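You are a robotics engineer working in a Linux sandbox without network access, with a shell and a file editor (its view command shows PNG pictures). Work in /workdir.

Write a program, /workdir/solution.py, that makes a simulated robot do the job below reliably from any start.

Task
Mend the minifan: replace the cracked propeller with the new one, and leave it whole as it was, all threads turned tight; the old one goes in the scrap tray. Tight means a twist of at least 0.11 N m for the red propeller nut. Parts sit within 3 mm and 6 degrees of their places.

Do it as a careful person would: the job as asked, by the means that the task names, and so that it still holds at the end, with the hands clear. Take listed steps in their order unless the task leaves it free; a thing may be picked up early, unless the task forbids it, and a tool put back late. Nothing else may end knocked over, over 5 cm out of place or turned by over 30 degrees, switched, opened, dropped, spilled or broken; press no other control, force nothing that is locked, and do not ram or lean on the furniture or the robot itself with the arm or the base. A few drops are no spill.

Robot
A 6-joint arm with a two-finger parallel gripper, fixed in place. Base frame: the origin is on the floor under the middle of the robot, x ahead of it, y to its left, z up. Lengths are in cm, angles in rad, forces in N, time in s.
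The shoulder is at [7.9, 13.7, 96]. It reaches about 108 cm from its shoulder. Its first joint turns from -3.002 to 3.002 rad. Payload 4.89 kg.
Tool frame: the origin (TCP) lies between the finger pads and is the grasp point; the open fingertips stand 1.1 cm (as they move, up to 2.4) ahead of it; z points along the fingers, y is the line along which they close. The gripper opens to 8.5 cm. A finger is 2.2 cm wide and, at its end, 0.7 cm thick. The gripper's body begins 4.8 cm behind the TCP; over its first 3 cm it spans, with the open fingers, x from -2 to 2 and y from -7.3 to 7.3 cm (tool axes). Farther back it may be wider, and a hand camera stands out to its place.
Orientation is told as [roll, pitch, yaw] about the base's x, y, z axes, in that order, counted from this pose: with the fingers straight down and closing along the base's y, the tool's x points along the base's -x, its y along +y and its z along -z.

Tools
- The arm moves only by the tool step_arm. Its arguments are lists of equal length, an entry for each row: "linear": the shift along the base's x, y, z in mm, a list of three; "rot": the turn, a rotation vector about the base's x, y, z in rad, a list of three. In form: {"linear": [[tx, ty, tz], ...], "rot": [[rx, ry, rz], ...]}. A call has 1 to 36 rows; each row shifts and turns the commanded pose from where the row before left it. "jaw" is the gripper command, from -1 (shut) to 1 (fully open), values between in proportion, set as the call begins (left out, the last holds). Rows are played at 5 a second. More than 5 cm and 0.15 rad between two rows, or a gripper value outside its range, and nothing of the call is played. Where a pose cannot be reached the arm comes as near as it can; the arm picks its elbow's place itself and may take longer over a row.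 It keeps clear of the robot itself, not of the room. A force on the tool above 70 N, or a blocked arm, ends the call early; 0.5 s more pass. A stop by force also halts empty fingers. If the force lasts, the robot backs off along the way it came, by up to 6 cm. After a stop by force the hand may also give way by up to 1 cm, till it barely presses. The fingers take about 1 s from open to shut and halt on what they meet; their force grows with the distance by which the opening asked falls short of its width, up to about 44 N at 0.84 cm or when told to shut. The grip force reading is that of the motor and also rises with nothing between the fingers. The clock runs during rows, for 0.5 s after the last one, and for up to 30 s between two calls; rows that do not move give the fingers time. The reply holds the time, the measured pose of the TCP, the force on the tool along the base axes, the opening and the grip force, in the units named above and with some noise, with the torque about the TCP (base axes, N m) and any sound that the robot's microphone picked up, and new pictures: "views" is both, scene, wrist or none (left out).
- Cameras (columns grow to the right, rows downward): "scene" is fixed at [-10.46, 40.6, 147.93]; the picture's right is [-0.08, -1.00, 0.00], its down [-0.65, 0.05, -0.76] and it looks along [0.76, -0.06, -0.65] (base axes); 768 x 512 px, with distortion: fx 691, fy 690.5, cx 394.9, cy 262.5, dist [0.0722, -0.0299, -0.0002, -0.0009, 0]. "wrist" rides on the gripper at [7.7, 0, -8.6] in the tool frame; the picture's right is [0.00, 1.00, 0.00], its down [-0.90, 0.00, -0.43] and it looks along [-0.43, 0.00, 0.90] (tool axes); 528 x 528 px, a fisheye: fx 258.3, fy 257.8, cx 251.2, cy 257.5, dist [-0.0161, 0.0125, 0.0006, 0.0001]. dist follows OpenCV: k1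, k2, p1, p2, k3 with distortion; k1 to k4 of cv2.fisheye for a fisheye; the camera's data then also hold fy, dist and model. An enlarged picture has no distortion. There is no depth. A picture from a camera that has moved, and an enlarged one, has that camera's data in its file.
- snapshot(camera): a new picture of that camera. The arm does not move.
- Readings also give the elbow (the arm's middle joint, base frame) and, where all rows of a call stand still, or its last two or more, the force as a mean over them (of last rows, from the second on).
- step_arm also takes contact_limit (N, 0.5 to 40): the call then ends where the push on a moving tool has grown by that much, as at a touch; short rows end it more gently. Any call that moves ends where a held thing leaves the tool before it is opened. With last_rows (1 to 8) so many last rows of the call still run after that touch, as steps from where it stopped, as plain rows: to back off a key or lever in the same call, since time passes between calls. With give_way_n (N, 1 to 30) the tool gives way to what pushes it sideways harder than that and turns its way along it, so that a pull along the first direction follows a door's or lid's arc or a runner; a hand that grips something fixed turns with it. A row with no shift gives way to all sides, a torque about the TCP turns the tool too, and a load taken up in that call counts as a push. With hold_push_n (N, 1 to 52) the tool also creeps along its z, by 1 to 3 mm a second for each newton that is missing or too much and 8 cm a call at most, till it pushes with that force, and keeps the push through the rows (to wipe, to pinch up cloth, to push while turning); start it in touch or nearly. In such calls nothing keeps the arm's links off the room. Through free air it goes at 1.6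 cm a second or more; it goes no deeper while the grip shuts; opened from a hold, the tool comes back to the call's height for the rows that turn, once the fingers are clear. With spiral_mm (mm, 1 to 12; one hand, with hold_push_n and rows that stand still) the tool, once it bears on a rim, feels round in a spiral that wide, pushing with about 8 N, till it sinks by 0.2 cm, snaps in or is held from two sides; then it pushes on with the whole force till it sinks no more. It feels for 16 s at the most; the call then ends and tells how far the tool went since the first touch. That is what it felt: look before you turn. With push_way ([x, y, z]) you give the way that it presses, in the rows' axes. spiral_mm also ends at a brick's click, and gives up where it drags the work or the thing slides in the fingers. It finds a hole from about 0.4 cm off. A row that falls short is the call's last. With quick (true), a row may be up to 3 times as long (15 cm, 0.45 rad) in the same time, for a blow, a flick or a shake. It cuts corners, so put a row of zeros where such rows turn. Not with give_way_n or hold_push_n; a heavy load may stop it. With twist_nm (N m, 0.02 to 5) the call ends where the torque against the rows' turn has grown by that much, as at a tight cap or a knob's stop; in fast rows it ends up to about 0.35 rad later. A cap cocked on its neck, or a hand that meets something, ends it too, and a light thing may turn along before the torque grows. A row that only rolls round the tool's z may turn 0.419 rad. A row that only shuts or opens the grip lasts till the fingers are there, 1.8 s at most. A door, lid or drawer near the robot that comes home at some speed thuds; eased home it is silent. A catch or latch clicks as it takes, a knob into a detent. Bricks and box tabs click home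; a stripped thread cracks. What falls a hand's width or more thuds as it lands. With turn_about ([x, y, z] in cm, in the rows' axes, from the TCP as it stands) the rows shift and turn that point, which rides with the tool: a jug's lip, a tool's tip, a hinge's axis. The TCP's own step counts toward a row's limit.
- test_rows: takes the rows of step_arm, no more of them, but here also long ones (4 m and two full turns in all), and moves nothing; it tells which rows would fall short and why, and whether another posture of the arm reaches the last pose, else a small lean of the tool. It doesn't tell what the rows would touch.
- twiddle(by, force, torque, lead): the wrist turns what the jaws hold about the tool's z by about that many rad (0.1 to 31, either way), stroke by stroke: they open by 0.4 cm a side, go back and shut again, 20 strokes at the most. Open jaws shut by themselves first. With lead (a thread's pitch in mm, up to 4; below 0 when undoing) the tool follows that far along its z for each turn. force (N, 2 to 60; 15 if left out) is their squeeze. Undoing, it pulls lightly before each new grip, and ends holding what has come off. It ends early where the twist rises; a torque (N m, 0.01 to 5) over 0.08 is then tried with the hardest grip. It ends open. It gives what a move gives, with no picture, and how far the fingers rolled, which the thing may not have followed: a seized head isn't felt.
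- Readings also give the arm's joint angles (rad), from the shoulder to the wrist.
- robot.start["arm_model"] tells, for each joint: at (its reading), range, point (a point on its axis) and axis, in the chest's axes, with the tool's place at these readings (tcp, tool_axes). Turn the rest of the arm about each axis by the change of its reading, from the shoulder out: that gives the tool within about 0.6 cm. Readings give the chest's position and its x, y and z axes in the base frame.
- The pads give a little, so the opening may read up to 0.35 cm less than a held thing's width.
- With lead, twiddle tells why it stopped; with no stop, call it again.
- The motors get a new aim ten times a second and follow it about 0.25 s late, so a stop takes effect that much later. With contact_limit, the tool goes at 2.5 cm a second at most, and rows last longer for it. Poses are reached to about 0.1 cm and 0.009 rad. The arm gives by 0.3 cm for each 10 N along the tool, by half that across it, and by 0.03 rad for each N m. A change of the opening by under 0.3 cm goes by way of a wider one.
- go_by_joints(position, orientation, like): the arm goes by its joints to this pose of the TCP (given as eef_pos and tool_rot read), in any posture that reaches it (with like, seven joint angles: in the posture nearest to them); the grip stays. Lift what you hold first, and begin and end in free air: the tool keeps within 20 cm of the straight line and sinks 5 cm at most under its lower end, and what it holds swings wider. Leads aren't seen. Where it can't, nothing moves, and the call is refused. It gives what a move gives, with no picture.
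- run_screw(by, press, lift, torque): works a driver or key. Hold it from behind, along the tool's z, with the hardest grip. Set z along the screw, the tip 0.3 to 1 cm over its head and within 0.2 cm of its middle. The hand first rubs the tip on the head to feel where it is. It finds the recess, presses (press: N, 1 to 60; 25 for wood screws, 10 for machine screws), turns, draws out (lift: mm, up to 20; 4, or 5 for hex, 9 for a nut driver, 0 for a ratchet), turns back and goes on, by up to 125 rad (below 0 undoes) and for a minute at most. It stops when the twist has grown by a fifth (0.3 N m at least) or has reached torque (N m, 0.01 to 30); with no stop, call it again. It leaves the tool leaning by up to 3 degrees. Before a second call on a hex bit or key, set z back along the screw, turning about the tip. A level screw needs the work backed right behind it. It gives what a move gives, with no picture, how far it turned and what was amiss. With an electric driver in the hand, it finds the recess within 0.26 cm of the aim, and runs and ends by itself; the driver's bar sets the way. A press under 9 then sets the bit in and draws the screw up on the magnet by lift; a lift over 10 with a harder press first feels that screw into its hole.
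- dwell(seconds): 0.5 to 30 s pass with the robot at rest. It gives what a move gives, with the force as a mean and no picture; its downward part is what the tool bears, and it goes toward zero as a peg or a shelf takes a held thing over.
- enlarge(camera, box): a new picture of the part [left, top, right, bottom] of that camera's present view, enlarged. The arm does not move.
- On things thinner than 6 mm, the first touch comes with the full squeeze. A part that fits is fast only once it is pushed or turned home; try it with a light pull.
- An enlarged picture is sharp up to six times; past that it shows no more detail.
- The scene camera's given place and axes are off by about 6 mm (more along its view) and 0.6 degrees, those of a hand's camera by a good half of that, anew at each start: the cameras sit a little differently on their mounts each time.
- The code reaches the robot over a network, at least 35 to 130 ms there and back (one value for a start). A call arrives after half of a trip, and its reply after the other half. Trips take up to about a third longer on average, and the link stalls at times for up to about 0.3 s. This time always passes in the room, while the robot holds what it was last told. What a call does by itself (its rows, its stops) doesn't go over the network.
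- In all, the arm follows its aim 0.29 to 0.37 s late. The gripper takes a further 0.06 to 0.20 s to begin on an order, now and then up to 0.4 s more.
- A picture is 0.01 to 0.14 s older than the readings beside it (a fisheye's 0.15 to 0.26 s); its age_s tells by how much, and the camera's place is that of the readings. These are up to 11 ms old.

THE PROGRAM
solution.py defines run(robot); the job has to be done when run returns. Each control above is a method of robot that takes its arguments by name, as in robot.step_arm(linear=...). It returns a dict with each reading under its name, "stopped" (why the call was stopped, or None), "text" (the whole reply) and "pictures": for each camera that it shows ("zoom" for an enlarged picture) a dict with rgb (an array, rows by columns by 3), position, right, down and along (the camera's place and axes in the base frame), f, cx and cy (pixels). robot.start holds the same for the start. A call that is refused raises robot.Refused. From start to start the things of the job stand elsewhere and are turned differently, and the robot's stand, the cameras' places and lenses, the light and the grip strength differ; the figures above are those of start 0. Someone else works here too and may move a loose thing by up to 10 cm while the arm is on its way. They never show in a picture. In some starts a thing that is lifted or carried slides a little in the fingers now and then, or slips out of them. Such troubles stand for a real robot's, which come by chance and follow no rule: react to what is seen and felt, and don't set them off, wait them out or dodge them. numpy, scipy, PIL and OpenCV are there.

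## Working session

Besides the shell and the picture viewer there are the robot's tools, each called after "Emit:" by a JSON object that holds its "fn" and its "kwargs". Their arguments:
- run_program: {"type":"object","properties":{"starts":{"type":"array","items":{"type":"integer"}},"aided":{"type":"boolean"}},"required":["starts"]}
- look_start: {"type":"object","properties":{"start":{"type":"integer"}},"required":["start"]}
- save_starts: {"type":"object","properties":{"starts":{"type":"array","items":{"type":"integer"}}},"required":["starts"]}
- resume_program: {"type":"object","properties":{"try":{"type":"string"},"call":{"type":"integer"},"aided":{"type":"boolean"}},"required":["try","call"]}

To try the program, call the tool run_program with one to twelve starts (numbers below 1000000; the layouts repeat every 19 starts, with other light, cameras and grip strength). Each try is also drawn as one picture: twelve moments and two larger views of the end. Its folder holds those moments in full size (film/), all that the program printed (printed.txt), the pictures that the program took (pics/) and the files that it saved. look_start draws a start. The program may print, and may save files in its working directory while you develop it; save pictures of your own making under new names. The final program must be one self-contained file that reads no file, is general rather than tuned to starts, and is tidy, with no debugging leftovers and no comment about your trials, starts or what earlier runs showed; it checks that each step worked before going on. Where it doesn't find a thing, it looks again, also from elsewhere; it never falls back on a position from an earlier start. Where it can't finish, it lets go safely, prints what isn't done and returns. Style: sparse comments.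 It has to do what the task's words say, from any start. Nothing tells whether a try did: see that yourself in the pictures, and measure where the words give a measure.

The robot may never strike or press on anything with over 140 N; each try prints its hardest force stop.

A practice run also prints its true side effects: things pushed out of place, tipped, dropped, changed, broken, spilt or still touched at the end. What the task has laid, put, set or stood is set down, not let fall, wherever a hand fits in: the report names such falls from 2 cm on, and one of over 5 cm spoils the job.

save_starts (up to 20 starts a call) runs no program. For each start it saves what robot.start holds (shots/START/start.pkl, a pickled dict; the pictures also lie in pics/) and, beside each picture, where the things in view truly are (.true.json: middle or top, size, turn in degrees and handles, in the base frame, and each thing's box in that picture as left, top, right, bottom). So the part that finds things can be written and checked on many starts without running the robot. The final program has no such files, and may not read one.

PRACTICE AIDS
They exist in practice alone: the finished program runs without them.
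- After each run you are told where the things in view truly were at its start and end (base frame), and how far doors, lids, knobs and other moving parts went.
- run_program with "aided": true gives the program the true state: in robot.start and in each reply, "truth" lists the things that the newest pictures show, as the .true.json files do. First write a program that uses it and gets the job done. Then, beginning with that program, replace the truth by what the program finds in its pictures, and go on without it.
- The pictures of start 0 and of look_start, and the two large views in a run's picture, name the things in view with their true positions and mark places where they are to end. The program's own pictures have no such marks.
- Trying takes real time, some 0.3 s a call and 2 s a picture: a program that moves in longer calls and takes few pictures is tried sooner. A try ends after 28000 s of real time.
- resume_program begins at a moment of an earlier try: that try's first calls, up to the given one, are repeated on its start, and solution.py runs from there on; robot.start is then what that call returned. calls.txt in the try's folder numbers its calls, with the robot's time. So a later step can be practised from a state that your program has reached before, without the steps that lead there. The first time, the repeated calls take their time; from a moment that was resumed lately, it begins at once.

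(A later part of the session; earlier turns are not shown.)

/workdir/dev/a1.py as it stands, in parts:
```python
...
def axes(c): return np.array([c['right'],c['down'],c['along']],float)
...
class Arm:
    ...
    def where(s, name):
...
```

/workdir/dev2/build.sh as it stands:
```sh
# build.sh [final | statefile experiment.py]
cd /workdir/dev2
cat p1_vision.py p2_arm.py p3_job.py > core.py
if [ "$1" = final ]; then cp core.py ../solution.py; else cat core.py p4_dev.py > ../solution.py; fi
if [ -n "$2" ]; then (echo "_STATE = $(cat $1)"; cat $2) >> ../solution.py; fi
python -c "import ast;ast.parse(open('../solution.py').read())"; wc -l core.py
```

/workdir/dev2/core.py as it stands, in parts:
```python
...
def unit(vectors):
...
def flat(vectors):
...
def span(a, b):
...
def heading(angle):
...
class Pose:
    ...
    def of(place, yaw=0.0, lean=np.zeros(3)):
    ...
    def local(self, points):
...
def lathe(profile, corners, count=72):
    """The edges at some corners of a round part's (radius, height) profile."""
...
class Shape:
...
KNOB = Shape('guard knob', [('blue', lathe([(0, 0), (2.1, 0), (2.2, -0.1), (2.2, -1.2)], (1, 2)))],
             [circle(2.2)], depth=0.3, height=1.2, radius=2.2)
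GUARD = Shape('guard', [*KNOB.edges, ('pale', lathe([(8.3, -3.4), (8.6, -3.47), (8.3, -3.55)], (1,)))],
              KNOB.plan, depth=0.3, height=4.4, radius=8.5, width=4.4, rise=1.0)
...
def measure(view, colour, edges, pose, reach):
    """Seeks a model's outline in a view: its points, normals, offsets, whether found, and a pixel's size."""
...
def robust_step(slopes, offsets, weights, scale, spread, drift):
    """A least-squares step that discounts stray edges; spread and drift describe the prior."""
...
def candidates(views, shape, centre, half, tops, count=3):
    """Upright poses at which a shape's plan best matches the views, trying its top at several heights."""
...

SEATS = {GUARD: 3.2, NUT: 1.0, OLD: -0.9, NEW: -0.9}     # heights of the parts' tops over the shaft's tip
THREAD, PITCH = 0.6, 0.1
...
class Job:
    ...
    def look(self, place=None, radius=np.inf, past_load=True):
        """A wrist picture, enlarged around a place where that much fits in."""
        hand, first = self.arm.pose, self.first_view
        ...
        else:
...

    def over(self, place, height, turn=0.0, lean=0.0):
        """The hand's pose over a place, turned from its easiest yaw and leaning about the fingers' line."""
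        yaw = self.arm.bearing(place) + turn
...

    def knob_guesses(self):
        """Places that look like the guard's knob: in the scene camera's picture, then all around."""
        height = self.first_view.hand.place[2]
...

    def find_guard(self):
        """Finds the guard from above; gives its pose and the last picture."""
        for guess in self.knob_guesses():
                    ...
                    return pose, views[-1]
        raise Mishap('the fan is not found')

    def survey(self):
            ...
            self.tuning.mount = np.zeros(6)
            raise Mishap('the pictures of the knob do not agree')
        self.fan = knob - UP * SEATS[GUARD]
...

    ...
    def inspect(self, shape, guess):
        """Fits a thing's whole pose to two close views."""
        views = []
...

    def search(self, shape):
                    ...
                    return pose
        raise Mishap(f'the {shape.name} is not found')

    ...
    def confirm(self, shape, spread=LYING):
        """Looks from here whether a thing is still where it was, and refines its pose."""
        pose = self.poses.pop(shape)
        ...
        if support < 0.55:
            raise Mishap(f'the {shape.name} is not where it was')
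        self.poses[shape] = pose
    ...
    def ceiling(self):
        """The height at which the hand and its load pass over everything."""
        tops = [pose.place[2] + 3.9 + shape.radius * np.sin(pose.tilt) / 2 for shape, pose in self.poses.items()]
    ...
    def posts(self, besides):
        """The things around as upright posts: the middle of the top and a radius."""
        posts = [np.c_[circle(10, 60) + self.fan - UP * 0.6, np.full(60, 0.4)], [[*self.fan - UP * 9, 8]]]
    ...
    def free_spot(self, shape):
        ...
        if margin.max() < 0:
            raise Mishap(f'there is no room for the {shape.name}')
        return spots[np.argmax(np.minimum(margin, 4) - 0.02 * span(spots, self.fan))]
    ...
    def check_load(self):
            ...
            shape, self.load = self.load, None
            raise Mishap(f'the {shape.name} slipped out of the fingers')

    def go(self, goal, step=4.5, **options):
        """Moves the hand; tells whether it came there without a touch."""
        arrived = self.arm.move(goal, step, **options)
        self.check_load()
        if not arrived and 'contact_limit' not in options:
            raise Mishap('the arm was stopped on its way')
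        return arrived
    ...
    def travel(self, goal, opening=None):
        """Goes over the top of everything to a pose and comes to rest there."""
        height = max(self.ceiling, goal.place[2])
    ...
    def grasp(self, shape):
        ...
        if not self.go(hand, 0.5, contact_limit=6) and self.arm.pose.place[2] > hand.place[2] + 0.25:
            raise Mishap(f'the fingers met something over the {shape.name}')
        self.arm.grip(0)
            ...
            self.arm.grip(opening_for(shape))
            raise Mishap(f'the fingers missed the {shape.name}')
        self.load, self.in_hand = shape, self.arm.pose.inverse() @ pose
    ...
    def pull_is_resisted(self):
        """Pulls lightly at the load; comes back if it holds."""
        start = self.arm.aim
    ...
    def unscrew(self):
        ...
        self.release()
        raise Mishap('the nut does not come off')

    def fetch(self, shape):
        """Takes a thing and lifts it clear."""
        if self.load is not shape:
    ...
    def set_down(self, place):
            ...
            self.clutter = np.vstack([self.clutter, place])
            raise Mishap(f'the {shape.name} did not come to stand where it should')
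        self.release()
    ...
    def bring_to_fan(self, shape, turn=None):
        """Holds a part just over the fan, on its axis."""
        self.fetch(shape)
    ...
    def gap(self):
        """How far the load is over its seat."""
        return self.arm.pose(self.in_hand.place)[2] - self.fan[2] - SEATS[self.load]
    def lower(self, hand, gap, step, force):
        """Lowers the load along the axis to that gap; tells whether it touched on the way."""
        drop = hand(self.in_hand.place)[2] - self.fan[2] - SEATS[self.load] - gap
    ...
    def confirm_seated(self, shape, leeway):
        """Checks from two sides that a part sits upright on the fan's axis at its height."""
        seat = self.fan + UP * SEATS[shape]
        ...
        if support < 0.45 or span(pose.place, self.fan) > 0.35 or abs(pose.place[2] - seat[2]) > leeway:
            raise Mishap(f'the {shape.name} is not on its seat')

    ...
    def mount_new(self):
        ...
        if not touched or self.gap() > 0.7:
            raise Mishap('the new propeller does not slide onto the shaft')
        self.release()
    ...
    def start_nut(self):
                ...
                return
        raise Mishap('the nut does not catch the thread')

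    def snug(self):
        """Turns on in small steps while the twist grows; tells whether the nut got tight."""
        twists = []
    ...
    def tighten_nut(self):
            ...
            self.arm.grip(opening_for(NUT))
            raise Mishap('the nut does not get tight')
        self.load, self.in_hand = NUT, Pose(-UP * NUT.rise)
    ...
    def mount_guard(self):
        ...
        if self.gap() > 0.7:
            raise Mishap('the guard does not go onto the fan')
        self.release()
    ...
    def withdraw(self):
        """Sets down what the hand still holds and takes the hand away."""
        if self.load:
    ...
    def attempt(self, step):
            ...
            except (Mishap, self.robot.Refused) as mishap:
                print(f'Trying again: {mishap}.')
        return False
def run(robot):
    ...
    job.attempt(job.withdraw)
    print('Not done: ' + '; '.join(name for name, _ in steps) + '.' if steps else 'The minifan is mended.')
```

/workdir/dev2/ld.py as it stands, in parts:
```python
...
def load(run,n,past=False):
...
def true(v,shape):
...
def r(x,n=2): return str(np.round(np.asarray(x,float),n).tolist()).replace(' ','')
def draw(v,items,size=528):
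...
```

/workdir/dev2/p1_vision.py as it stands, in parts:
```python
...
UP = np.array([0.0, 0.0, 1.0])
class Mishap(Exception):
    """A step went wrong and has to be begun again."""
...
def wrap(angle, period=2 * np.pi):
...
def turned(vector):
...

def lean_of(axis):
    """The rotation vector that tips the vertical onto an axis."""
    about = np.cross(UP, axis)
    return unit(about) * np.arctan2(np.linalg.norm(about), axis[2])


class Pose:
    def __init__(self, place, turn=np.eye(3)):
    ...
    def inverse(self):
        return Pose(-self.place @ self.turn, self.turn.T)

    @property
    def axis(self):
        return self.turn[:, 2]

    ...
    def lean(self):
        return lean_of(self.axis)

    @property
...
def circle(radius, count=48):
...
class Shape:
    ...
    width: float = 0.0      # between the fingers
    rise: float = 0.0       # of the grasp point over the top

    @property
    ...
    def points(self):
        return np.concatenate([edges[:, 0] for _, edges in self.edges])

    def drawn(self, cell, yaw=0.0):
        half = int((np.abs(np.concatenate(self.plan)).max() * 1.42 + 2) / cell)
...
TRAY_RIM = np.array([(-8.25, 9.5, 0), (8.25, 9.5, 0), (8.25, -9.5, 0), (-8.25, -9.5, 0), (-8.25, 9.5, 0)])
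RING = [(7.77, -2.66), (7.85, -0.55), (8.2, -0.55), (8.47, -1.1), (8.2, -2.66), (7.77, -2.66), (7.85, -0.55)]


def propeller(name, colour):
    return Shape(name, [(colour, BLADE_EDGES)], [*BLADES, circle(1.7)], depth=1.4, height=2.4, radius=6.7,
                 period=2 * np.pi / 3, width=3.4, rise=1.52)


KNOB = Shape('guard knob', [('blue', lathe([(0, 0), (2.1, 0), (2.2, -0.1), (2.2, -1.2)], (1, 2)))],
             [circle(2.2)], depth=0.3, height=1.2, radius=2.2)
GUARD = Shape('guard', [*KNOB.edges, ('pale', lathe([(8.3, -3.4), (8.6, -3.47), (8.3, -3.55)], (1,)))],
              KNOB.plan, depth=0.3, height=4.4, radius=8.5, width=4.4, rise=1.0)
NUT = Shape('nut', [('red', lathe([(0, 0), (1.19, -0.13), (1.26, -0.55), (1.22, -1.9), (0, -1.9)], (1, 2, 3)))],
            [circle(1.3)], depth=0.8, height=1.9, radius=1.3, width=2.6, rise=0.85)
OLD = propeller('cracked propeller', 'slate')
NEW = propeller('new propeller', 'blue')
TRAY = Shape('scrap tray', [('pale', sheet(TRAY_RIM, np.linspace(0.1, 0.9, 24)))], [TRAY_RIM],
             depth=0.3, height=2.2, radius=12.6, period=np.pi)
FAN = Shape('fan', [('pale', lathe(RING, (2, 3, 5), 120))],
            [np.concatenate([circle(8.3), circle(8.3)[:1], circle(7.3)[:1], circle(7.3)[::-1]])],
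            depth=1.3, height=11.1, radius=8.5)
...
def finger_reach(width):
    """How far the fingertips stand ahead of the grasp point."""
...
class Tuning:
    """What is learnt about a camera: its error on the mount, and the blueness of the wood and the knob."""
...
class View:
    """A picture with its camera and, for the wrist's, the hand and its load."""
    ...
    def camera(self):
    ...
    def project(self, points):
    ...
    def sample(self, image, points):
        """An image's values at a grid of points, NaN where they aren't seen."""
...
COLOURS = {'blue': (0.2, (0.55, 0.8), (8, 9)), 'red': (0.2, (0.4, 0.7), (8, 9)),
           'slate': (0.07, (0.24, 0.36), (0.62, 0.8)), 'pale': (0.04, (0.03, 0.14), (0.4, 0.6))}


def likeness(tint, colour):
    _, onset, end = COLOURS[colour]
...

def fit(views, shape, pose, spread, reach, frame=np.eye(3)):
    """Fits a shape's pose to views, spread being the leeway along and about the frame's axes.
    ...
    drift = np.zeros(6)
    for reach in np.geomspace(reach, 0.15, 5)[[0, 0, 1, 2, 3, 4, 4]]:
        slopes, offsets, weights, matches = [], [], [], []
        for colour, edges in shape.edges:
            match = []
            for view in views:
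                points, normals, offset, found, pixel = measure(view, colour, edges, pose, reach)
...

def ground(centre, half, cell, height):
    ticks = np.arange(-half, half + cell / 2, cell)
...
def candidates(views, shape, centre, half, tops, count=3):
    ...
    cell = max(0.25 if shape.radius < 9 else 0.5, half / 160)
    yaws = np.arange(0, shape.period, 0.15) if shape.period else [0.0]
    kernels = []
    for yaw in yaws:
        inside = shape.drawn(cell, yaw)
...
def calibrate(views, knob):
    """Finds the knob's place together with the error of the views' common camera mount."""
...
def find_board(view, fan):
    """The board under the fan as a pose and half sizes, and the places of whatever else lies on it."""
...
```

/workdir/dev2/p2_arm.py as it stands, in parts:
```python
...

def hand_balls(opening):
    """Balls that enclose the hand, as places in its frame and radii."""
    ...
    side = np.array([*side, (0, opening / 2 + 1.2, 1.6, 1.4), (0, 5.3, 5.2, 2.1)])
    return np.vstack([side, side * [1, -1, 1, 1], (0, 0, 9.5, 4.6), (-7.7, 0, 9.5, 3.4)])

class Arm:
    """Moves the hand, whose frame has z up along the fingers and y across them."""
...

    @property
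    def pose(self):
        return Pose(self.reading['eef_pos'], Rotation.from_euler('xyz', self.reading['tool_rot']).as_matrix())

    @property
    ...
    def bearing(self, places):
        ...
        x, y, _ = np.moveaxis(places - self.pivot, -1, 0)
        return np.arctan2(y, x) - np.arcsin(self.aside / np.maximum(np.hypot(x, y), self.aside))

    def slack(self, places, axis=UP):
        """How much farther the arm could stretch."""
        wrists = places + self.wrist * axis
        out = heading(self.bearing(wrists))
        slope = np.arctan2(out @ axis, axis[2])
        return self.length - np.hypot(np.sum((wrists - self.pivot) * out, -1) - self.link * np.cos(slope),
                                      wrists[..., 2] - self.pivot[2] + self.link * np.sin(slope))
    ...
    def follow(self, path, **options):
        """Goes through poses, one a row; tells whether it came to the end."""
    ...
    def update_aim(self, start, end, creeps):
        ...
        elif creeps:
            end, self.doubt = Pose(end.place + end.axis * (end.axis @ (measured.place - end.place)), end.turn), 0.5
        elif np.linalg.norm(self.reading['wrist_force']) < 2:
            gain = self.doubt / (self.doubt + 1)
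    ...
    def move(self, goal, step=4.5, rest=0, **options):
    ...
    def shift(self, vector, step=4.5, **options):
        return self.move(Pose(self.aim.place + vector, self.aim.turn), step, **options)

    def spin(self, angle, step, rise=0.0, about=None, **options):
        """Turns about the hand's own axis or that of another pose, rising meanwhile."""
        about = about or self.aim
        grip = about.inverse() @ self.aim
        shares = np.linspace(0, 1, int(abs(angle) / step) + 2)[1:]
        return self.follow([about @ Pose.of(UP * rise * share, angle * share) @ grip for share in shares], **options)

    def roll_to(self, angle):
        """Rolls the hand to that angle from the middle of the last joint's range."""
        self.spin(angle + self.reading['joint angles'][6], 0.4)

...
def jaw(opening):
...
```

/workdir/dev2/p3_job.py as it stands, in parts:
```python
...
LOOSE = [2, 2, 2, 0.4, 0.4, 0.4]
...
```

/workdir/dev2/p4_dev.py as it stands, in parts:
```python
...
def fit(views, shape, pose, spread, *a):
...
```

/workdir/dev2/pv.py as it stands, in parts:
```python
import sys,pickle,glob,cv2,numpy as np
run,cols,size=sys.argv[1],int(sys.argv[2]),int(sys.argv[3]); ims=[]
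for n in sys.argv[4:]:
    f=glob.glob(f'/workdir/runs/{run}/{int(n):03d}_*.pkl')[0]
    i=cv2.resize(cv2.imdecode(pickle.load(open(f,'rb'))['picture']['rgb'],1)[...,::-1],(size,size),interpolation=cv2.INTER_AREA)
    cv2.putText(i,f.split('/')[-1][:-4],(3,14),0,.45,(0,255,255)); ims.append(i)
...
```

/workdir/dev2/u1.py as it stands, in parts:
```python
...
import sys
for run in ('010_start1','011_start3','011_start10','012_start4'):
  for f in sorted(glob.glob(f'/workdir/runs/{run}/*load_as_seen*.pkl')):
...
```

```bash
cd /workdir && ls runs/011_start10/*.pkl | tail -22; python dev2/pv.py 011_start10 2 528 45 46 47 48; tail -5 runs/011_start10/printed.txt
```

```text
runs/011_start10/078_search-pose_of.pkl
runs/011_start10/079_search-pose_of.pkl
runs/011_start10/080_inspect-search.pkl
runs/011_start10/081_inspect-search.pkl
runs/011_start10/082_inspect-search.pkl
runs/011_start10/083_inspect-search.pkl
runs/011_start10/084_search-pose_of.pkl
runs/011_start10/085_inspect-search.pkl
runs/011_start10/086_inspect-search.pkl
runs/011_start10/087_inspect-search.pkl
runs/011_start10/088_inspect-search.pkl
runs/011_start10/089_search-pose_of.pkl
runs/011_start10/090_search-pose_of.pkl
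runs/011_start10/091_inspect-search.pkl
runs/011_start10/092_inspect-search.pkl
runs/011_start10/093_inspect-search.pkl
runs/011_start10/094_inspect-search.pkl
runs/011_start10/095_search-pose_of.pkl
runs/011_start10/096_inspect-search.pkl
runs/011_start10/097_inspect-search.pkl
runs/011_start10/098_inspect-search.pkl
runs/011_start10/099_inspect-search.pkl
    fit inspect<search guard [50.52,81.64,83.21] moved [-0.64,-0.35,1.15] tilt 0.0 q 0.32 ERR [9.72,0.74,-7.79] truetilt 49
    fit inspect<search guard [49.99,81.58,83.9] moved [-0.52,-0.06,0.68] tilt 8.6 q 0.41 ERR [9.19,0.68,-7.1] truetilt 49
Trying again: the guard is not found.
 600.7 travel<withdraw n9 j [41.52,66.25,103.28] y0.90 e[-0.17,0.06,-0.01] F[1.1,0.3,0.5] T-0.03 w8.51  
Not done: put the guard on.
```

View /tmp/m1.png

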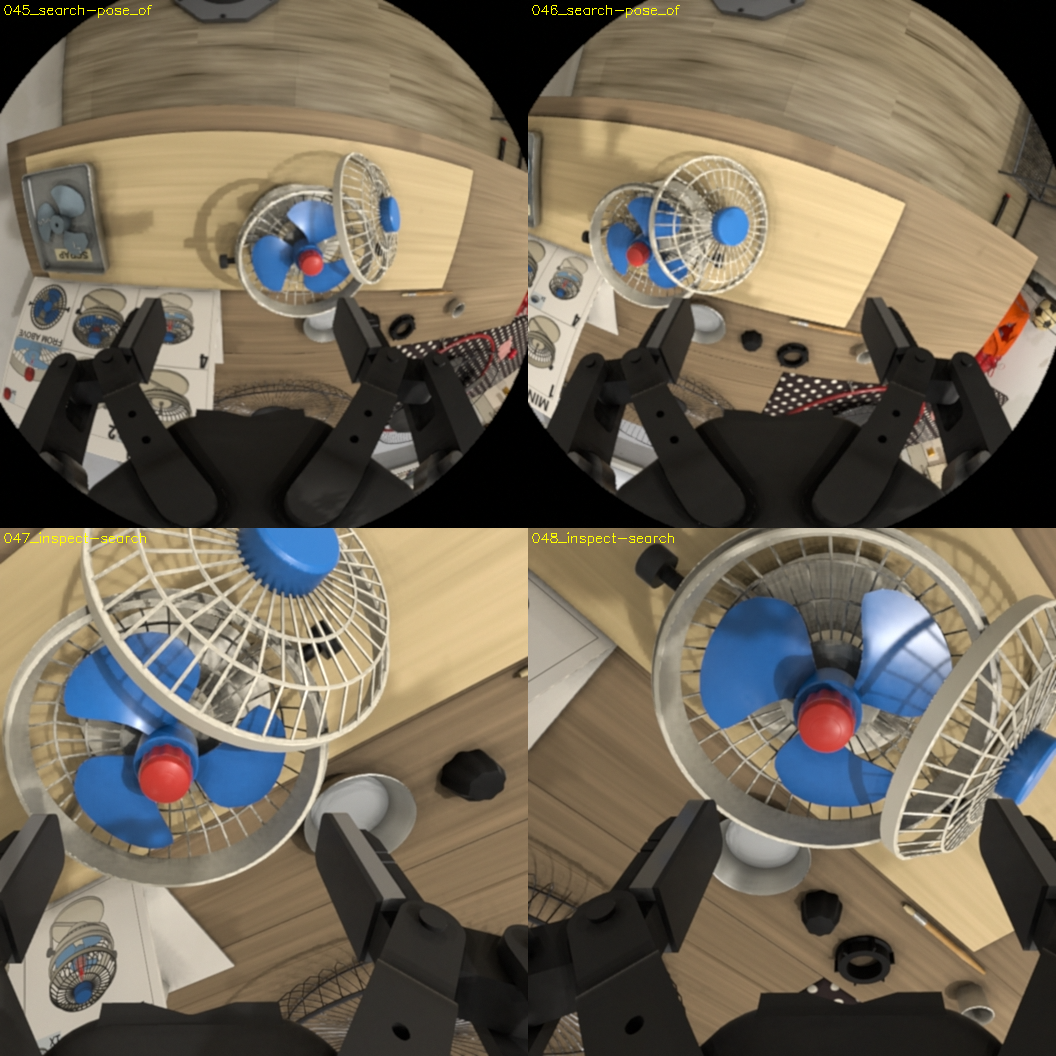

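```bash
cd /workdir/dev2 && grep -n "PIC 4[4-9]\|PIC 5[0-4]" -A3 ../runs/011_start10/printed.txt | cut -c1-170 | head -60; cat > u2.py <<'E'
from ld import *
vs=[load('011_start10',n) for n in (45,46,47,48)]
print(vs[0].d['truth']['small wire guard'])
G=Shape('guard',[('blue',lathe([(0,0),(2.1,0),(2.2,-.1),(2.2,-1.2),(0,-1.2)],(1,2,3))),('pale',lathe([(8.3,-3.4),(8.55,-3.45),(8.5,-4.4),(8.3,-4.4)],(1,2)))],KNOB.plan,.3,4.4,8.5)
t0=time.time()
for g in candidates(vs[:2],GUARD,np.array([45,78,0]),30,77.3+np.arange(0,14,1.5),5):
    best=[]
    for tilt,n in ((0,1),(.45,6),(.9,12)):
        for k in range(n):
            p,q=fit(vs[:2],G,Pose.of(g.place,0,tilt*heading(2*np.pi*k/n)),LOOSE,2.0); best.append((q,p))
    best.sort(key=lambda x:-x[0])
    print(r(g.place),[(round(q,2),r(p.place,1),r(np.degrees(p.lean),0)) for q,p in best[:3]])
    if best[0][0]>.55: P=best[0][1]
print(time.time()-t0)
P,q=fit(vs,G,P,LOOSE,1.0); print(r(P.place),r(np.degrees(P.lean)),np.degrees(P.tilt),q)
cv2.imwrite('/tmp/m1.png',np.hstack([draw(v,[(G,P,(0,0,255))],700) for v in vs[2:]]))
E
python u2.py
```

```text
307:  PIC 44 confirm_fan<bring_to_fan
308-    fit confirm_fan<bring_to_fan fan [50.95,77.97,83.99] moved [-0.09,0.05,0.0] tilt 0.0 q 0.62 ERR [-0.15,-0.03,-0.01] truetilt 0
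309- 405.9 travel<bring_to_fan n7  [50.87,77.77,91.36] y0.89 e[-0.16,-0.13,0.16] F[-1.1,1.0,0.2] T0.01 w0.00 row 7: the held thing left the tool; the  
310-Trying again: the guard slipped out of the fingers.
--
312:  PIC 45 search<pose_of
313- 410.2 travel<search n8 j [34.55,82.55,100.23] y1.08 e[-0.17,0.06,-0.06] F[-0.7,0.5,0.3] T0.01 w8.51  
314:  PIC 46 search<pose_of
315-    fit spotted<search guard [40.29,81.36,81.14] moved [0.42,0.24,-0.64] tilt 0.0 q 0.44 ERR [-0.51,0.46,-9.86] truetilt 49
316-    fit spotted<search guard [55.37,76.66,81.78] moved [1.11,1.51,-0.01] tilt 0.0 q 0.34 ERR [14.57,-4.24,-9.22] truetilt 49
317-    fit spotted<search guard [51.63,82.14,81.47] moved [0.17,-0.03,-0.32] tilt 0.0 q 0.47 ERR [10.83,1.24,-9.53] truetilt 49
--
321:  PIC 47 inspect<search
322- 417.4 travel<inspect n13  [49.92,78.75,91.34] y1.63 e[0.13,-0.07,0.05] F[0.5,0.6,-0.2] T0.07 w8.51  
323:  PIC 48 inspect<search
324-    fit inspect<search guard [51.04,81.94,82.4] moved [-0.59,-0.21,0.92] tilt 0.0 q 0.33 ERR [10.24,1.04,-8.6] truetilt 49
325-    fit inspect<search guard [50.61,81.79,83.12] moved [-0.43,-0.14,0.72] tilt 4.3 q 0.37 ERR [9.81,0.89,-7.88] truetilt 49
326- 420.9 travel<inspect n13  [40.36,81.36,91.19] y0.32 e[0.07,-0.0,-0.1] F[-0.3,0.6,-0.5] T0.01 w8.51  
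327:  PIC 49 inspect<search
328- 424.5 travel<inspect n14  [40.36,81.32,91.31] y1.72 e[0.07,-0.04,0.02] F[0.2,0.5,0.3] T0.00 w8.51  
329:  PIC 50 inspect<search
330-    fit inspect<search guard [40.2,81.26,81.6] moved [-0.09,-0.1,0.46] tilt 0.0 q 0.35 ERR [-0.6,0.36,-9.4] truetilt 49
331-    fit inspect<search guard [39.82,81.08,81.86] moved [-0.37,-0.18,0.26] tilt 16.5 q 0.50 ERR [-0.98,0.18,-9.14] truetilt 49
332- 428.0 travel<search n13 j [70.0,52.93,100.3] y0.52 e[0.15,0.27,0.01] F[0.7,0.3,0.4] T-0.05 w8.51  
333:  PIC 51 search<pose_of
334-    fit spotted<search guard [51.56,82.14,81.56] moved [0.11,-0.04,-0.23] tilt 0.0 q 0.41 ERR [10.76,1.24,-9.44] truetilt 49
335-    fit spotted<search guard [40.19,81.29,81.43] moved [0.32,0.17,-0.35] tilt 0.0 q 0.41 ERR [-0.61,0.39,-9.57] truetilt 49
336-    fit spotted<search guard [47.68,75.44,82.28] moved [0.09,-0.06,0.49] tilt 0.0 q 0.32 ERR [6.88,-5.46,-8.72] truetilt 49
--
340:  PIC 52 inspect<search
341- 436.4 travel<inspect n14  [40.16,81.22,91.26] y1.72 e[-0.03,-0.07,-0.03] F[0.1,0.3,-0.8] T0.00 w8.51  
342:  PIC 53 inspect<search
343-    fit inspect<search guard [40.18,81.3,81.59] moved [-0.01,0.01,0.16] tilt 0.0 q 0.36 ERR [-0.62,0.4,-9.41] truetilt 49
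344-    fit inspect<search guard [39.83,81.11,81.78] moved [-0.35,-0.19,0.19] tilt 17.4 q 0.49 ERR [-0.97,0.21,-9.22] truetilt 49
345- 440.2 travel<inspect n14  [49.78,78.82,91.29] y0.22 e[0.06,0.01,0.0] F[0.6,-0.6,0.0] T0.00 w8.51  
346:  PIC 54 inspect<search
347- 443.8 travel<inspect n14  [49.69,78.81,91.25] y1.62 e[-0.03,-0.0,-0.04] F[0.2,-0.2,0.1] T-0.01 w8.51  
348-  PIC 55 inspect<search
349-    fit inspect<search guard [50.84,81.79,82.72] moved [-0.72,-0.34,1.17] tilt 0.0 q 0.31 ERR [10.04,0.89,-8.28] truetilt 49
{'name': 'small wire guard', 'centre': [40.8, 80.9, 80.7], 'size': [17.0, 17.0, 4.4], 'yaw': -61.0, 'tilt': 49, 'foot_top_z': [70.4, 91.0]}
[40.0,81.0,81.8] [(np.float64(0.81), '[39.3,81.1,82.3]', '[-12.0,-46.0,0.0]'), (np.float64(0.8), '[39.3,81.1,82.3]', '[-12.0,-46.0,0.0]'), (np.float64(0.8), '[39.3,81.1,82.3]', '[-12.0,-46.0,0.0]')]
[54.5,75.5,81.8] [(np.float64(0.46), '[54.5,74.3,82.3]', '[44.0,19.0,-0.0]'), (np.float64(0.45), '[54.5,74.3,82.4]', '[43.0,20.0,-0.0]'), (np.float64(0.44), '[54.4,74.3,82.4]', '[42.0,20.0,-0.0]')]
[51.25,82.25,81.8] [(np.float64(0.49), '[50.4,82.4,82.9]', '[-30.0,4.0,0.0]'), (np.float64(0.48), '[50.4,82.4,82.9]', '[-30.0,3.0,0.0]'), (np.float64(0.48), '[50.4,82.4,82.9]', '[-30.0,4.0,0.0]')]
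[47.75,77.25,78.8] [(np.float64(0.4), '[46.8,76.0,80.7]', '[54.0,11.0,-0.0]'), (np.float64(0.38), '[47.5,75.8,80.8]', '[43.0,37.0,-0.0]'), (np.float64(0.36), '[47.9,76.4,79.6]', '[31.0,22.0,-0.0]')]
[47.25,75.25,83.3] [(np.float64(0.4), '[47.4,75.2,82.0]', '[39.0,-31.0,0.0]'), (np.float64(0.37), '[47.2,75.6,81.3]', '[58.0,17.0,-0.0]'), (np.float64(0.35), '[48.1,74.0,84.3]', '[34.0,29.0,-0.0]')]
7.609551429748535
[39.31,81.21,82.21] [-11.38,-45.73,0.0] 47.12639429201803 0.773499667690539
```

```bash
cd /workdir/dev2 && cat > u3.py <<'E'
from ld import *
vs=[load('011_start10',n) for n in (49,50,47,48)]
G=Shape('guard',[('blue',lathe([(0,0),(2.1,0),(2.2,-.1),(2.2,-1.2),(0,-1.2)],(1,2,3))),('pale',lathe([(8.3,-3.4),(8.55,-3.45),(8.5,-4.4),(8.3,-4.4)],(1,2)))],KNOB.plan,.3,4.4,8.5)
P=Pose.of([39.3,81.2,82.2],0,np.radians([-12,-46,0]))
P,q=fit(vs,G,P,LOOSE,1.0); print(r(P.place),r(np.degrees(P.lean)),np.degrees(P.tilt),q)
for v in vs:
  for col,prof,cs in (('blue',[(0,0),(2.1,0),(2.2,-.1),(2.2,-1.2),(0,-1.2)],(1,2,3)),('pale',[(8.3,-3.4),(8.55,-3.45),(8.5,-4.4),(8.3,-4.4)],(1,2))):
    for c in cs:
        try:
            pts,n,off,found,px=measure(v,col,lathe(prof,(c,)),P,.3); print(col,c,len(off),found.sum(),r(np.percentile(off[found],[10,50,90])) if found.any() else '',end=' | ')
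        except Exception as e: print('x',end=' | ')
  print()
cv2.imwrite('/tmp/m1.png',np.hstack([draw(v,[(G,P,(0,0,255))],800) for v in (vs[0],vs[1])]))
E
python u3.py
```

```text
[39.29,81.24,82.22] [-11.89,-46.18,0.0] 47.68636999532516 0.7617353660831923
blue 1 0 0  | blue 2 41 41 [-0.02,0.0,0.01] | blue 3 31 31 [-0.2,-0.02,0.02] | pale 1 64 62 [-0.06,0.0,0.09] | pale 2 4 4 [-0.38,-0.17,0.2] | 
blue 1 26 26 [0.01,0.02,0.03] | blue 2 12 12 [-0.06,-0.03,-0.01] | blue 3 34 34 [-0.05,0.04,0.13] | pale 1 44 44 [-0.06,0.03,0.32] | pale 2 24 8 [-0.13,-0.09,0.05] | 
blue 1 5 5 [0.02,0.03,0.05] | blue 2 7 7 [-0.04,-0.03,-0.01] | blue 3 32 32 [-0.04,0.01,0.15] | pale 1 24 24 [-0.05,-0.0,0.18] | pale 2 22 12 [-0.09,0.14,0.28] | 
blue 1 16 16 [0.04,0.07,0.07] | blue 2 0 0  | blue 3 26 26 [0.01,0.06,0.13] | pale 1 21 14 [-0.02,0.06,0.25] | pale 2 28 17 [-0.28,-0.2,0.2] | 
```

View /tmp/m1.png

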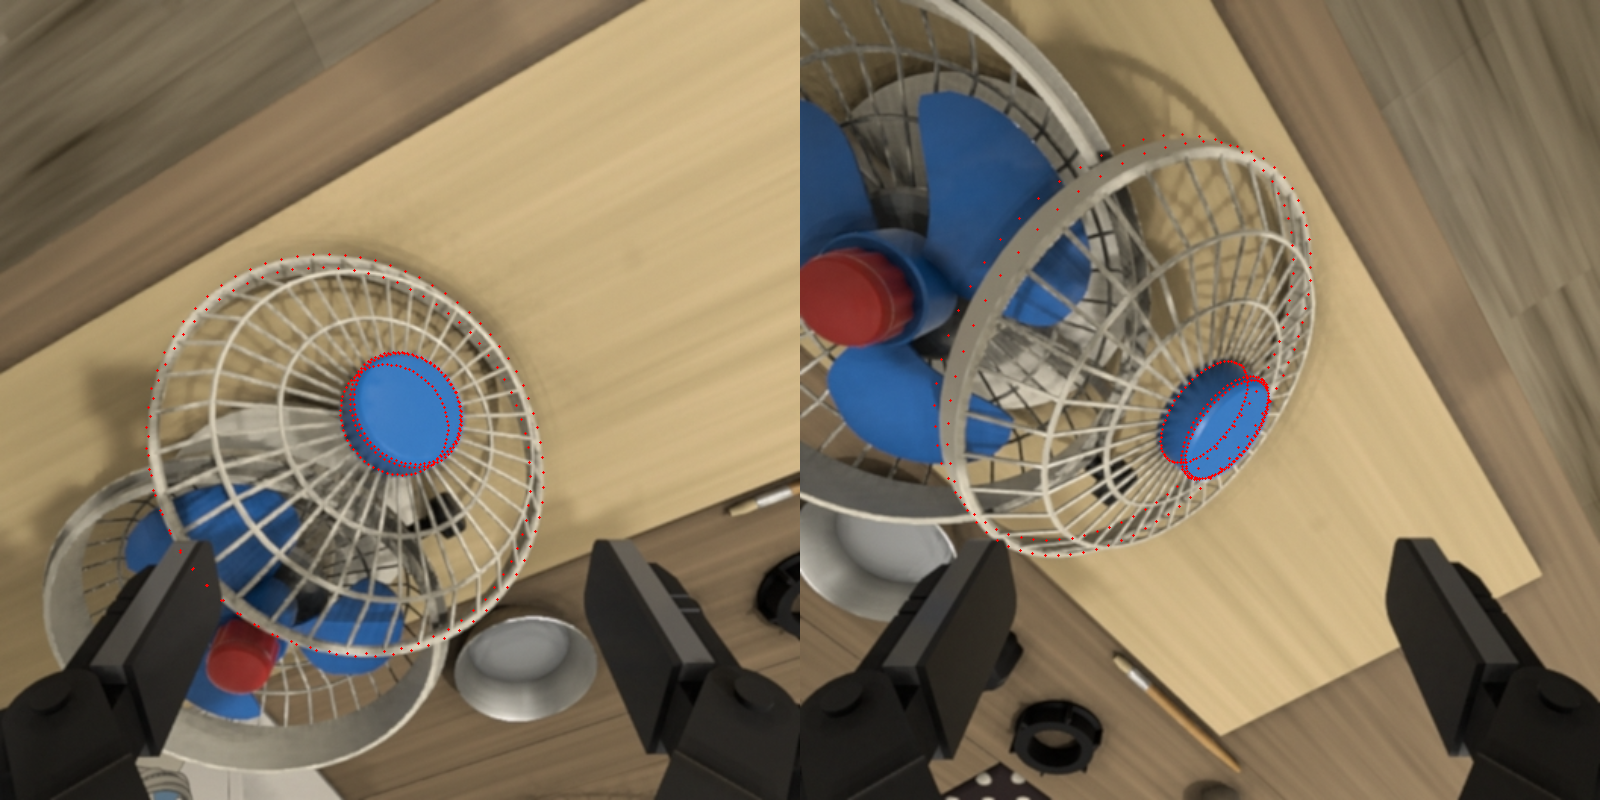

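```bash
cd /workdir/dev2 && cat > u4.py <<'E'
from ld import *
items=[]
for run in ('011_start3','011_start10','012_start4'):
  for f in sorted(glob.glob(f'/workdir/runs/{run}/*.pkl')):
    n=int(f.split('/')[-1][:3])
    if n<9 or n>64: continue
    v=load(run,n); t,tilt=true(v,GUARD)
    if t is None: continue
    if tilt==49: t=Pose.of([39.29,81.24,82.22],0,np.radians([-12,-47.4,0]))
    elif tilt>0: continue
    if span(t.place,v.hand.place)<13: items.append((v,t,tilt))
print(len(items))
prof=np.array([(8.2,-3.4),(8.5,-3.45),(8.4,-4.2),(8.2,-4.2)])
for it in range(5):
  for c in (1,2):
    A,b=[],[]
    for v,P,tilt in items:
        try: pts,n,off,found,px=measure(v,'pale',lathe(prof,(c,)),P,.3)
        except Exception: continue
        l=P.local(pts); nl=n@P.turn; out=unit(flat(l))
        A.append(np.c_[np.sum(nl*out,1),nl[:,2]][found]); b.append(off[found])
    A,b=np.vstack(A),np.hstack(b); s=robust_step(A,b,np.ones(len(b))*100,.2,[1,1],np.zeros(2)); prof[c]+=s
    print(c,len(b),r(prof[c]),r(np.percentile(b,[10,25,50,75,90])))
E
python u4.py
```

```text
50
1 2435 [8.57,-3.35] [0.02,0.05,0.1,0.15,0.2]
2 107 [8.43,-4.24] [-0.38,0.02,0.05,0.07,0.31]
1 2450 [8.57,-3.35] [-0.06,-0.04,0.0,0.05,0.1]
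2 143 [8.43,-4.25] [-0.31,-0.03,-0.01,0.02,0.28]
1 2452 [8.57,-3.35] [-0.07,-0.04,0.0,0.05,0.1]
2 165 [8.43,-4.24] [-0.22,-0.03,-0.0,0.03,0.29]
1 2449 [8.57,-3.35] [-0.07,-0.04,0.0,0.05,0.1]
2 140 [8.43,-4.25] [-0.3,-0.03,-0.0,0.02,0.29]
1 2451 [8.57,-3.35] [-0.07,-0.04,0.0,0.05,0.1]
2 159 [8.43,-4.25] [-0.21,-0.03,-0.0,0.03,0.29]
```

```bash
cd /workdir && cp -r dev2 dev2_old && cd dev2 && python - <<'E'
s=open('p1_vision.py').read()
s=s.replace('''    @property
    def tilt(self):
        return np.linalg.norm(self.lean)
''','''    @property
    def tilt(self):
        return np.arccos(np.clip(self.axis[2], -1, 1))
''')
s=s.replace('''        return Pose(-self.place @ self.turn, self.turn.T)
''','''        return Pose(-self.place @ self.turn, self.turn.T)

    def shifted(self, vector):
        return Pose(self.place + vector, self.turn)
''')
s=s.replace('''def lean_of(axis):
    """The rotation vector that tips the vertical onto an axis."""
    about = np.cross(UP, axis)
    return unit(about) * np.arctan2(np.linalg.norm(about), axis[2])


''','')
s=s.replace('''        return lean_of(self.axis)
''','''        """The rotation vector that tips the vertical onto the axis."""
        about = np.cross(UP, self.axis)
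        return unit(about) * np.arctan2(np.linalg.norm(about), self.axis[2])
''')
s=s.replace('''        return np.arctan2(y, x)


# ---------------------------------------------------------------- the things''','''        return np.arctan2(y, x)


def tipped(angle):
    return Pose(np.zeros(3), turned([0, angle, 0]))


# ---------------------------------------------------------------- the things''')
s=s.replace('''    rise: float = 0.0       # of the grasp point over the top
''','''    bites: tuple = (0, 0)   # how far the fingers can reach over its top and over its bottom
    rests: tuple = (0,)     # the tilts at which it can lie, best first
''')
s=s.replace('''        return np.concatenate([edges[:, 0] for _, edges in self.edges])

''','''        ends = [circle(self.width / 2, 12) - UP * depth for depth in (0, self.height)]
        return np.concatenate([*(edges[::2, 0] for _, edges in self.edges), *ends])

    def yaws(self, step):
        return np.arange(0, self.period or step, step)

    def flipped(self, pose):
        return pose @ Pose(-UP * self.height) @ tipped(np.pi)

''')
s=s.replace("period=2 * np.pi / 3, width=3.4, rise=1.52)","period=2 * np.pi / 3, width=3.4, bites=(0.8, 0.45), rests=(0, np.pi))")
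s=s.replace('''KNOB = Shape('guard knob', [('blue', lathe([(0, 0), (2.1, 0), (2.2, -0.1), (2.2, -1.2)], (1, 2)))],
             [circle(2.2)], depth=0.3, height=1.2, radius=2.2)
GUARD = Shape('guard', [*KNOB.edges, ('pale', lathe([(8.3, -3.4), (8.6, -3.47), (8.3, -3.55)], (1,)))],
              KNOB.plan, depth=0.3, height=4.4, radius=8.5, width=4.4, rise=1.0)
NUT = Shape('nut', [('red', lathe([(0, 0), (1.19, -0.13), (1.26, -0.55), (1.22, -1.9), (0, -1.9)], (1, 2, 3)))],
            [circle(1.3)], depth=0.8, height=1.9, radius=1.3, width=2.6, rise=0.85)
''','''KNOB = Shape('guard knob', [('blue', lathe(KNOB_PROFILE, (1, 2)))], [circle(2.2)], depth=0.3, height=1.2, radius=2.2)
GUARD = Shape('guard', [('blue', lathe(KNOB_PROFILE, (1, 2, 3))), ('pale', lathe(RIM_PROFILE, (1, 2)))], KNOB.plan,
              depth=0.3, height=4.4, radius=8.5, width=4.4, bites=(1.2, 0))
NUT = Shape('nut', [('red', lathe(NUT_PROFILE, (1, 2, 3)))], [circle(1.3)], depth=0.8, height=1.9, radius=1.3,
            width=2.6, bites=(1.5, 1.5), rests=(0, np.pi / 2, -np.pi / 2, np.pi))
''')
s=s.replace('''RING = [(7.77, -2.66), (7.85, -0.55), (8.2, -0.55), (8.47, -1.1), (8.2, -2.66), (7.77, -2.66), (7.85, -0.55)]
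''','''KNOB_PROFILE = [(0, 0), (2.1, 0), (2.2, -0.1), (2.2, -1.2), (0, -1.2)]
RIM_PROFILE = [(8.2, -3.3), (8.57, -3.38), (8.43, -4.25), (8.2, -4.25)]
NUT_PROFILE = [(0, 0), (1.19, -0.13), (1.26, -0.55), (1.22, -1.9), (0, -1.9)]
RING_PROFILE = [(7.77, -2.66), (7.85, -0.55), (8.2, -0.55), (8.47, -1.1), (8.2, -2.66), (7.77, -2.66), (7.85, -0.55)]
''').replace("lathe(RING, (2, 3, 5), 120)","lathe(RING_PROFILE, (2, 3, 5), 120)")
s=s.replace("    yaws = np.arange(0, shape.period, 0.15) if shape.period else [0.0]\n    kernels = []\n","    yaws, kernels = shape.yaws(0.15), []\n")
s=s.replace('''def ground(centre''','''def best_of(fits):
    return max(fits, key=lambda pair: pair[1])


def fit_any_way_up(views, shape, guess):
    """Fits a thing from all attitudes, unless it plainly lies as guessed."""
    fits = [fit(views, shape, guess, LOOSE, 2.0)]
    if fits[0][1] < 0.85:
        starts = [Pose.of(guess(-UP * shape.depth), yaw, lean) @ Pose(UP * shape.depth)
                  for tilt in np.linspace(0, np.pi, 8) for lean in circle(tilt, 1 + int(13 * np.sin(tilt)))
                  for yaw in shape.yaws(0.35)]
        rough = sorted((fit(views, shape, start, LOOSE, 2.0, rough=True) for start in starts), key=lambda pair: -pair[1])
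        fits += [fit(views, shape, pose, LOOSE, 1.0) for pose, _ in rough[:12]]
    return best_of(fits)


def ground(centre''')
s=s.replace('''def fit(views, shape, pose, spread, reach, frame=np.eye(3)):''','''def fit(views, shape, pose, spread, reach, frame=np.eye(3), rough=False):''')
s=s.replace('''    for reach in np.geomspace(reach, 0.15, 5)[[0, 0, 1, 2, 3, 4, 4]]:''','''    for reach in np.geomspace(reach, 0.15, 5)[[0, 0, 1, 2, 3] if rough else [0, 0, 1, 2, 3, 4, 4]]:''')
s=s.replace('''        for colour, edges in shape.edges:
            match = []
''','''        for colour, edges in shape.edges:
            edges, match = edges[::3 if rough else 1], []
''')
s=s.replace('''def likeness(tint, colour):''','''# How far a fit may move a pose along and about three axes.
LYING = [1, 1, 1e-3, 1e-3, 1e-3, 0.2]
STANDING = [3, 3, 3, 1e-3, 1e-3, 0.2]
LOOSE = [2, 2, 2, 0.4, 0.4, 0.4]
SLID = [0.3, 0.02, 0.3, 1e-3, 1e-3, 0.02]
SWUNG = [0.3, 0.02, 0.3, 1e-3, 0.2, 0.02]


def likeness(tint, colour):''').replace("(0.4, 0.6))}\n\n\n# How far","(0.4, 0.6))}\n\n# How far")
open('p1_vision.py','w').write(s)

s=open('p2_arm.py').read()
s=s.replace('''    return np.vstack([side, side * [1, -1, 1, 1], (0, 0, 9.5, 4.6), (-7.7, 0, 9.5, 3.4)])''','''    return np.vstack([side, side * [1, -1, 1, 1], (0, 0, 9.5, 4.6), (-7.7, 0, 9.5, 3.4), (0, 0, 16, 5), (0, 0, 23, 6.5)])''')
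s=s.replace('''            end, self.doubt = Pose(end.place + end.axis * (end.axis @ (measured.place - end.place)), end.turn), 0.5
''','''            sunk = end.axis @ (end.place - measured.place + GIVE * np.array(self.reading['wrist_force']))
            end, self.doubt = end.shifted(-sunk * end.axis), 1.0
''')
s=s.replace('''def hand_balls(opening):''','''GIVE = 0.05             # cm for each N that the hand presses with


def hand_balls(opening):''')
s=s.replace("return self.move(Pose(self.aim.place + vector, self.aim.turn), step, **options)","return self.move(self.aim.shifted(vector), step, **options)")
s=s.replace('''    def spin(self, angle, step, rise=0.0, about=None, **options):
        """Turns about the hand's own axis or that of another pose, rising meanwhile."""
        about = about or self.aim
        grip = about.inverse() @ self.aim
        shares = np.linspace(0, 1, int(abs(angle) / step) + 2)[1:]
        return self.follow([about @ Pose.of(UP * rise * share, angle * share) @ grip for share in shares], **options)
''','''    def spin(self, angle, step, pitch=0.0, press=0.0, about=None, **options):
        """Turns about the hand's own axis or that of another pose, along a thread and pressing on it."""
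        about = about or self.aim
        grip = about.inverse() @ self.aim
        path = [about @ Pose.of(UP * pitch * turn / (2 * np.pi), turn) @ grip
                for turn in np.linspace(0, angle, int(abs(angle) / step) + 2)]
        pressed = [pose.shifted(-UP * GIVE * press) for pose in path]
        return self.follow([*pressed, path[-1]] if press else path[1:], **options)
''')
open('p2_arm.py','w').write(s)
E
cat > p3_job.py <<'E'


# ---------------------------------------------------------------- the job

SEATS = {GUARD: 3.2, NUT: 1.0, OLD: -0.9, NEW: -0.9}     # heights of the parts' tops over the shaft's tip
THREAD, PITCH = 0.6, 0.1
PIVOTS = 10.4           # the knobs of the fan's stand are this far from its axis
TRAY_FLOOR = 0.4
STROKE = 2.8            # the hand rolls this far to either side
LEANS = (-0.6, 0.95)    # the hand can lean this far about the fingers' line before it meets the board
TIGHT = 0.2             # N m; the task asks for 0.11 at least
PRESS = 10              # N; keeps the fan from turning along with the nut
WIDE = 8.5
ATTEMPTS = 10           # in a row without getting further


def opening_for(shape):
    return shape.width + 1.6


def grip_on(shape, bite, tip=0.0):
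    """The hand's pose in the frame of a thing that it holds, tipped about the fingers' line."""
    return Pose(-UP * bite) @ tipped(tip) @ Pose(UP * finger_reach(shape.width))


def best_rest(shape, in_hand):
    """The best tilt at which the hand can lay a thing down, and the hand's lean for it."""
    angle = np.arctan2(in_hand.axis[0], in_hand.axis[2])
    leans = wrap(np.array(shape.rests) - angle)
    best = np.argmin(np.abs(leans - np.clip(leans, LEANS[0] - 0.1, LEANS[1] + 0.1)))
    return abs(shape.rests[best]), np.clip(leans[best], *LEANS)


class Job:
    def __init__(self, robot):
        self.robot, self.arm = robot, Arm(robot)
        self.tuning = Tuning(np.zeros(6))
        self.first_view = View(robot.start['pictures']['wrist'], self.tuning, self.arm.pose)
        self.poses = {}                 # where the things lie, as far as known
        self.placed = set()             # the parts that are where they are to end
        self.load = self.in_hand = None
        self.board = self.halves = self.clutter = self.fan = self.blades = None

    # ------------------------------------------------------------ seeing

    def look(self, place=None, radius=np.inf, past_load=True):
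        """A wrist picture, enlarged around a place where that much fits in."""
        hand, first = self.arm.pose, self.first_view
        point = first.hand(hand.local(hand.place if place is None else place))
        half = max(44, first.picture['f'] * (radius + 1) / np.linalg.norm(point - first.camera.place))
        if half > 150:
            picture = self.robot.snapshot(camera='wrist')['pictures']['wrist']
        else:
            middle = np.clip(first.project(point), half, len(first.light) - half)
            box = [int(edge) for edge in (*(middle - half), *(middle + half))]
            picture = self.robot.enlarge(camera='wrist', box=box)['pictures']['zoom']
        load = (self.load, hand @ self.in_hand) if self.load and past_load else None
        return View(picture, self.tuning, hand, self.arm.width, load)

    def over(self, place, height, turn=0.0, lean=0.0):
        """The hand's pose over a place, turned from its easiest yaw and leaning about the fingers' line."""
        return Pose.of(flat(place) + UP * height, self.arm.bearing(place) + turn) @ tipped(lean)

    def knob_guesses(self):
        """Places that look like the guard's knob: in the scene camera's picture, then all around."""
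        height = self.first_view.hand.place[2]
        view = View(self.robot.snapshot(camera='scene')['pictures']['scene'], Tuning(np.zeros(6)))
        for bearing in (0.0, 0.9, 0.0, -0.9, None):
            guesses = candidates([view], GUARD, self.arm.pivot + [25, 0, 0], 100, np.arange(45, height, 3), 12)
            fits = ranked(fit([view], GUARD, guess, STANDING, 1.0) for guess in guesses)
            yield from (pose.place for pose, support in fits[:2] if support > 0.3)
            if bearing is not None:
                self.arm.move(self.over(self.arm.pivot + 55 * heading(bearing), height), rest=3)
                view = self.look()

    def find_guard(self):
        """Finds the guard from above; gives its pose and the last picture."""
        for guess in self.knob_guesses():
            height, views = max(self.first_view.hand.place[2], guess[2] + 20), []
            self.arm.shift(UP * (height - self.arm.aim.place[2]), jaw=jaw(WIDE))
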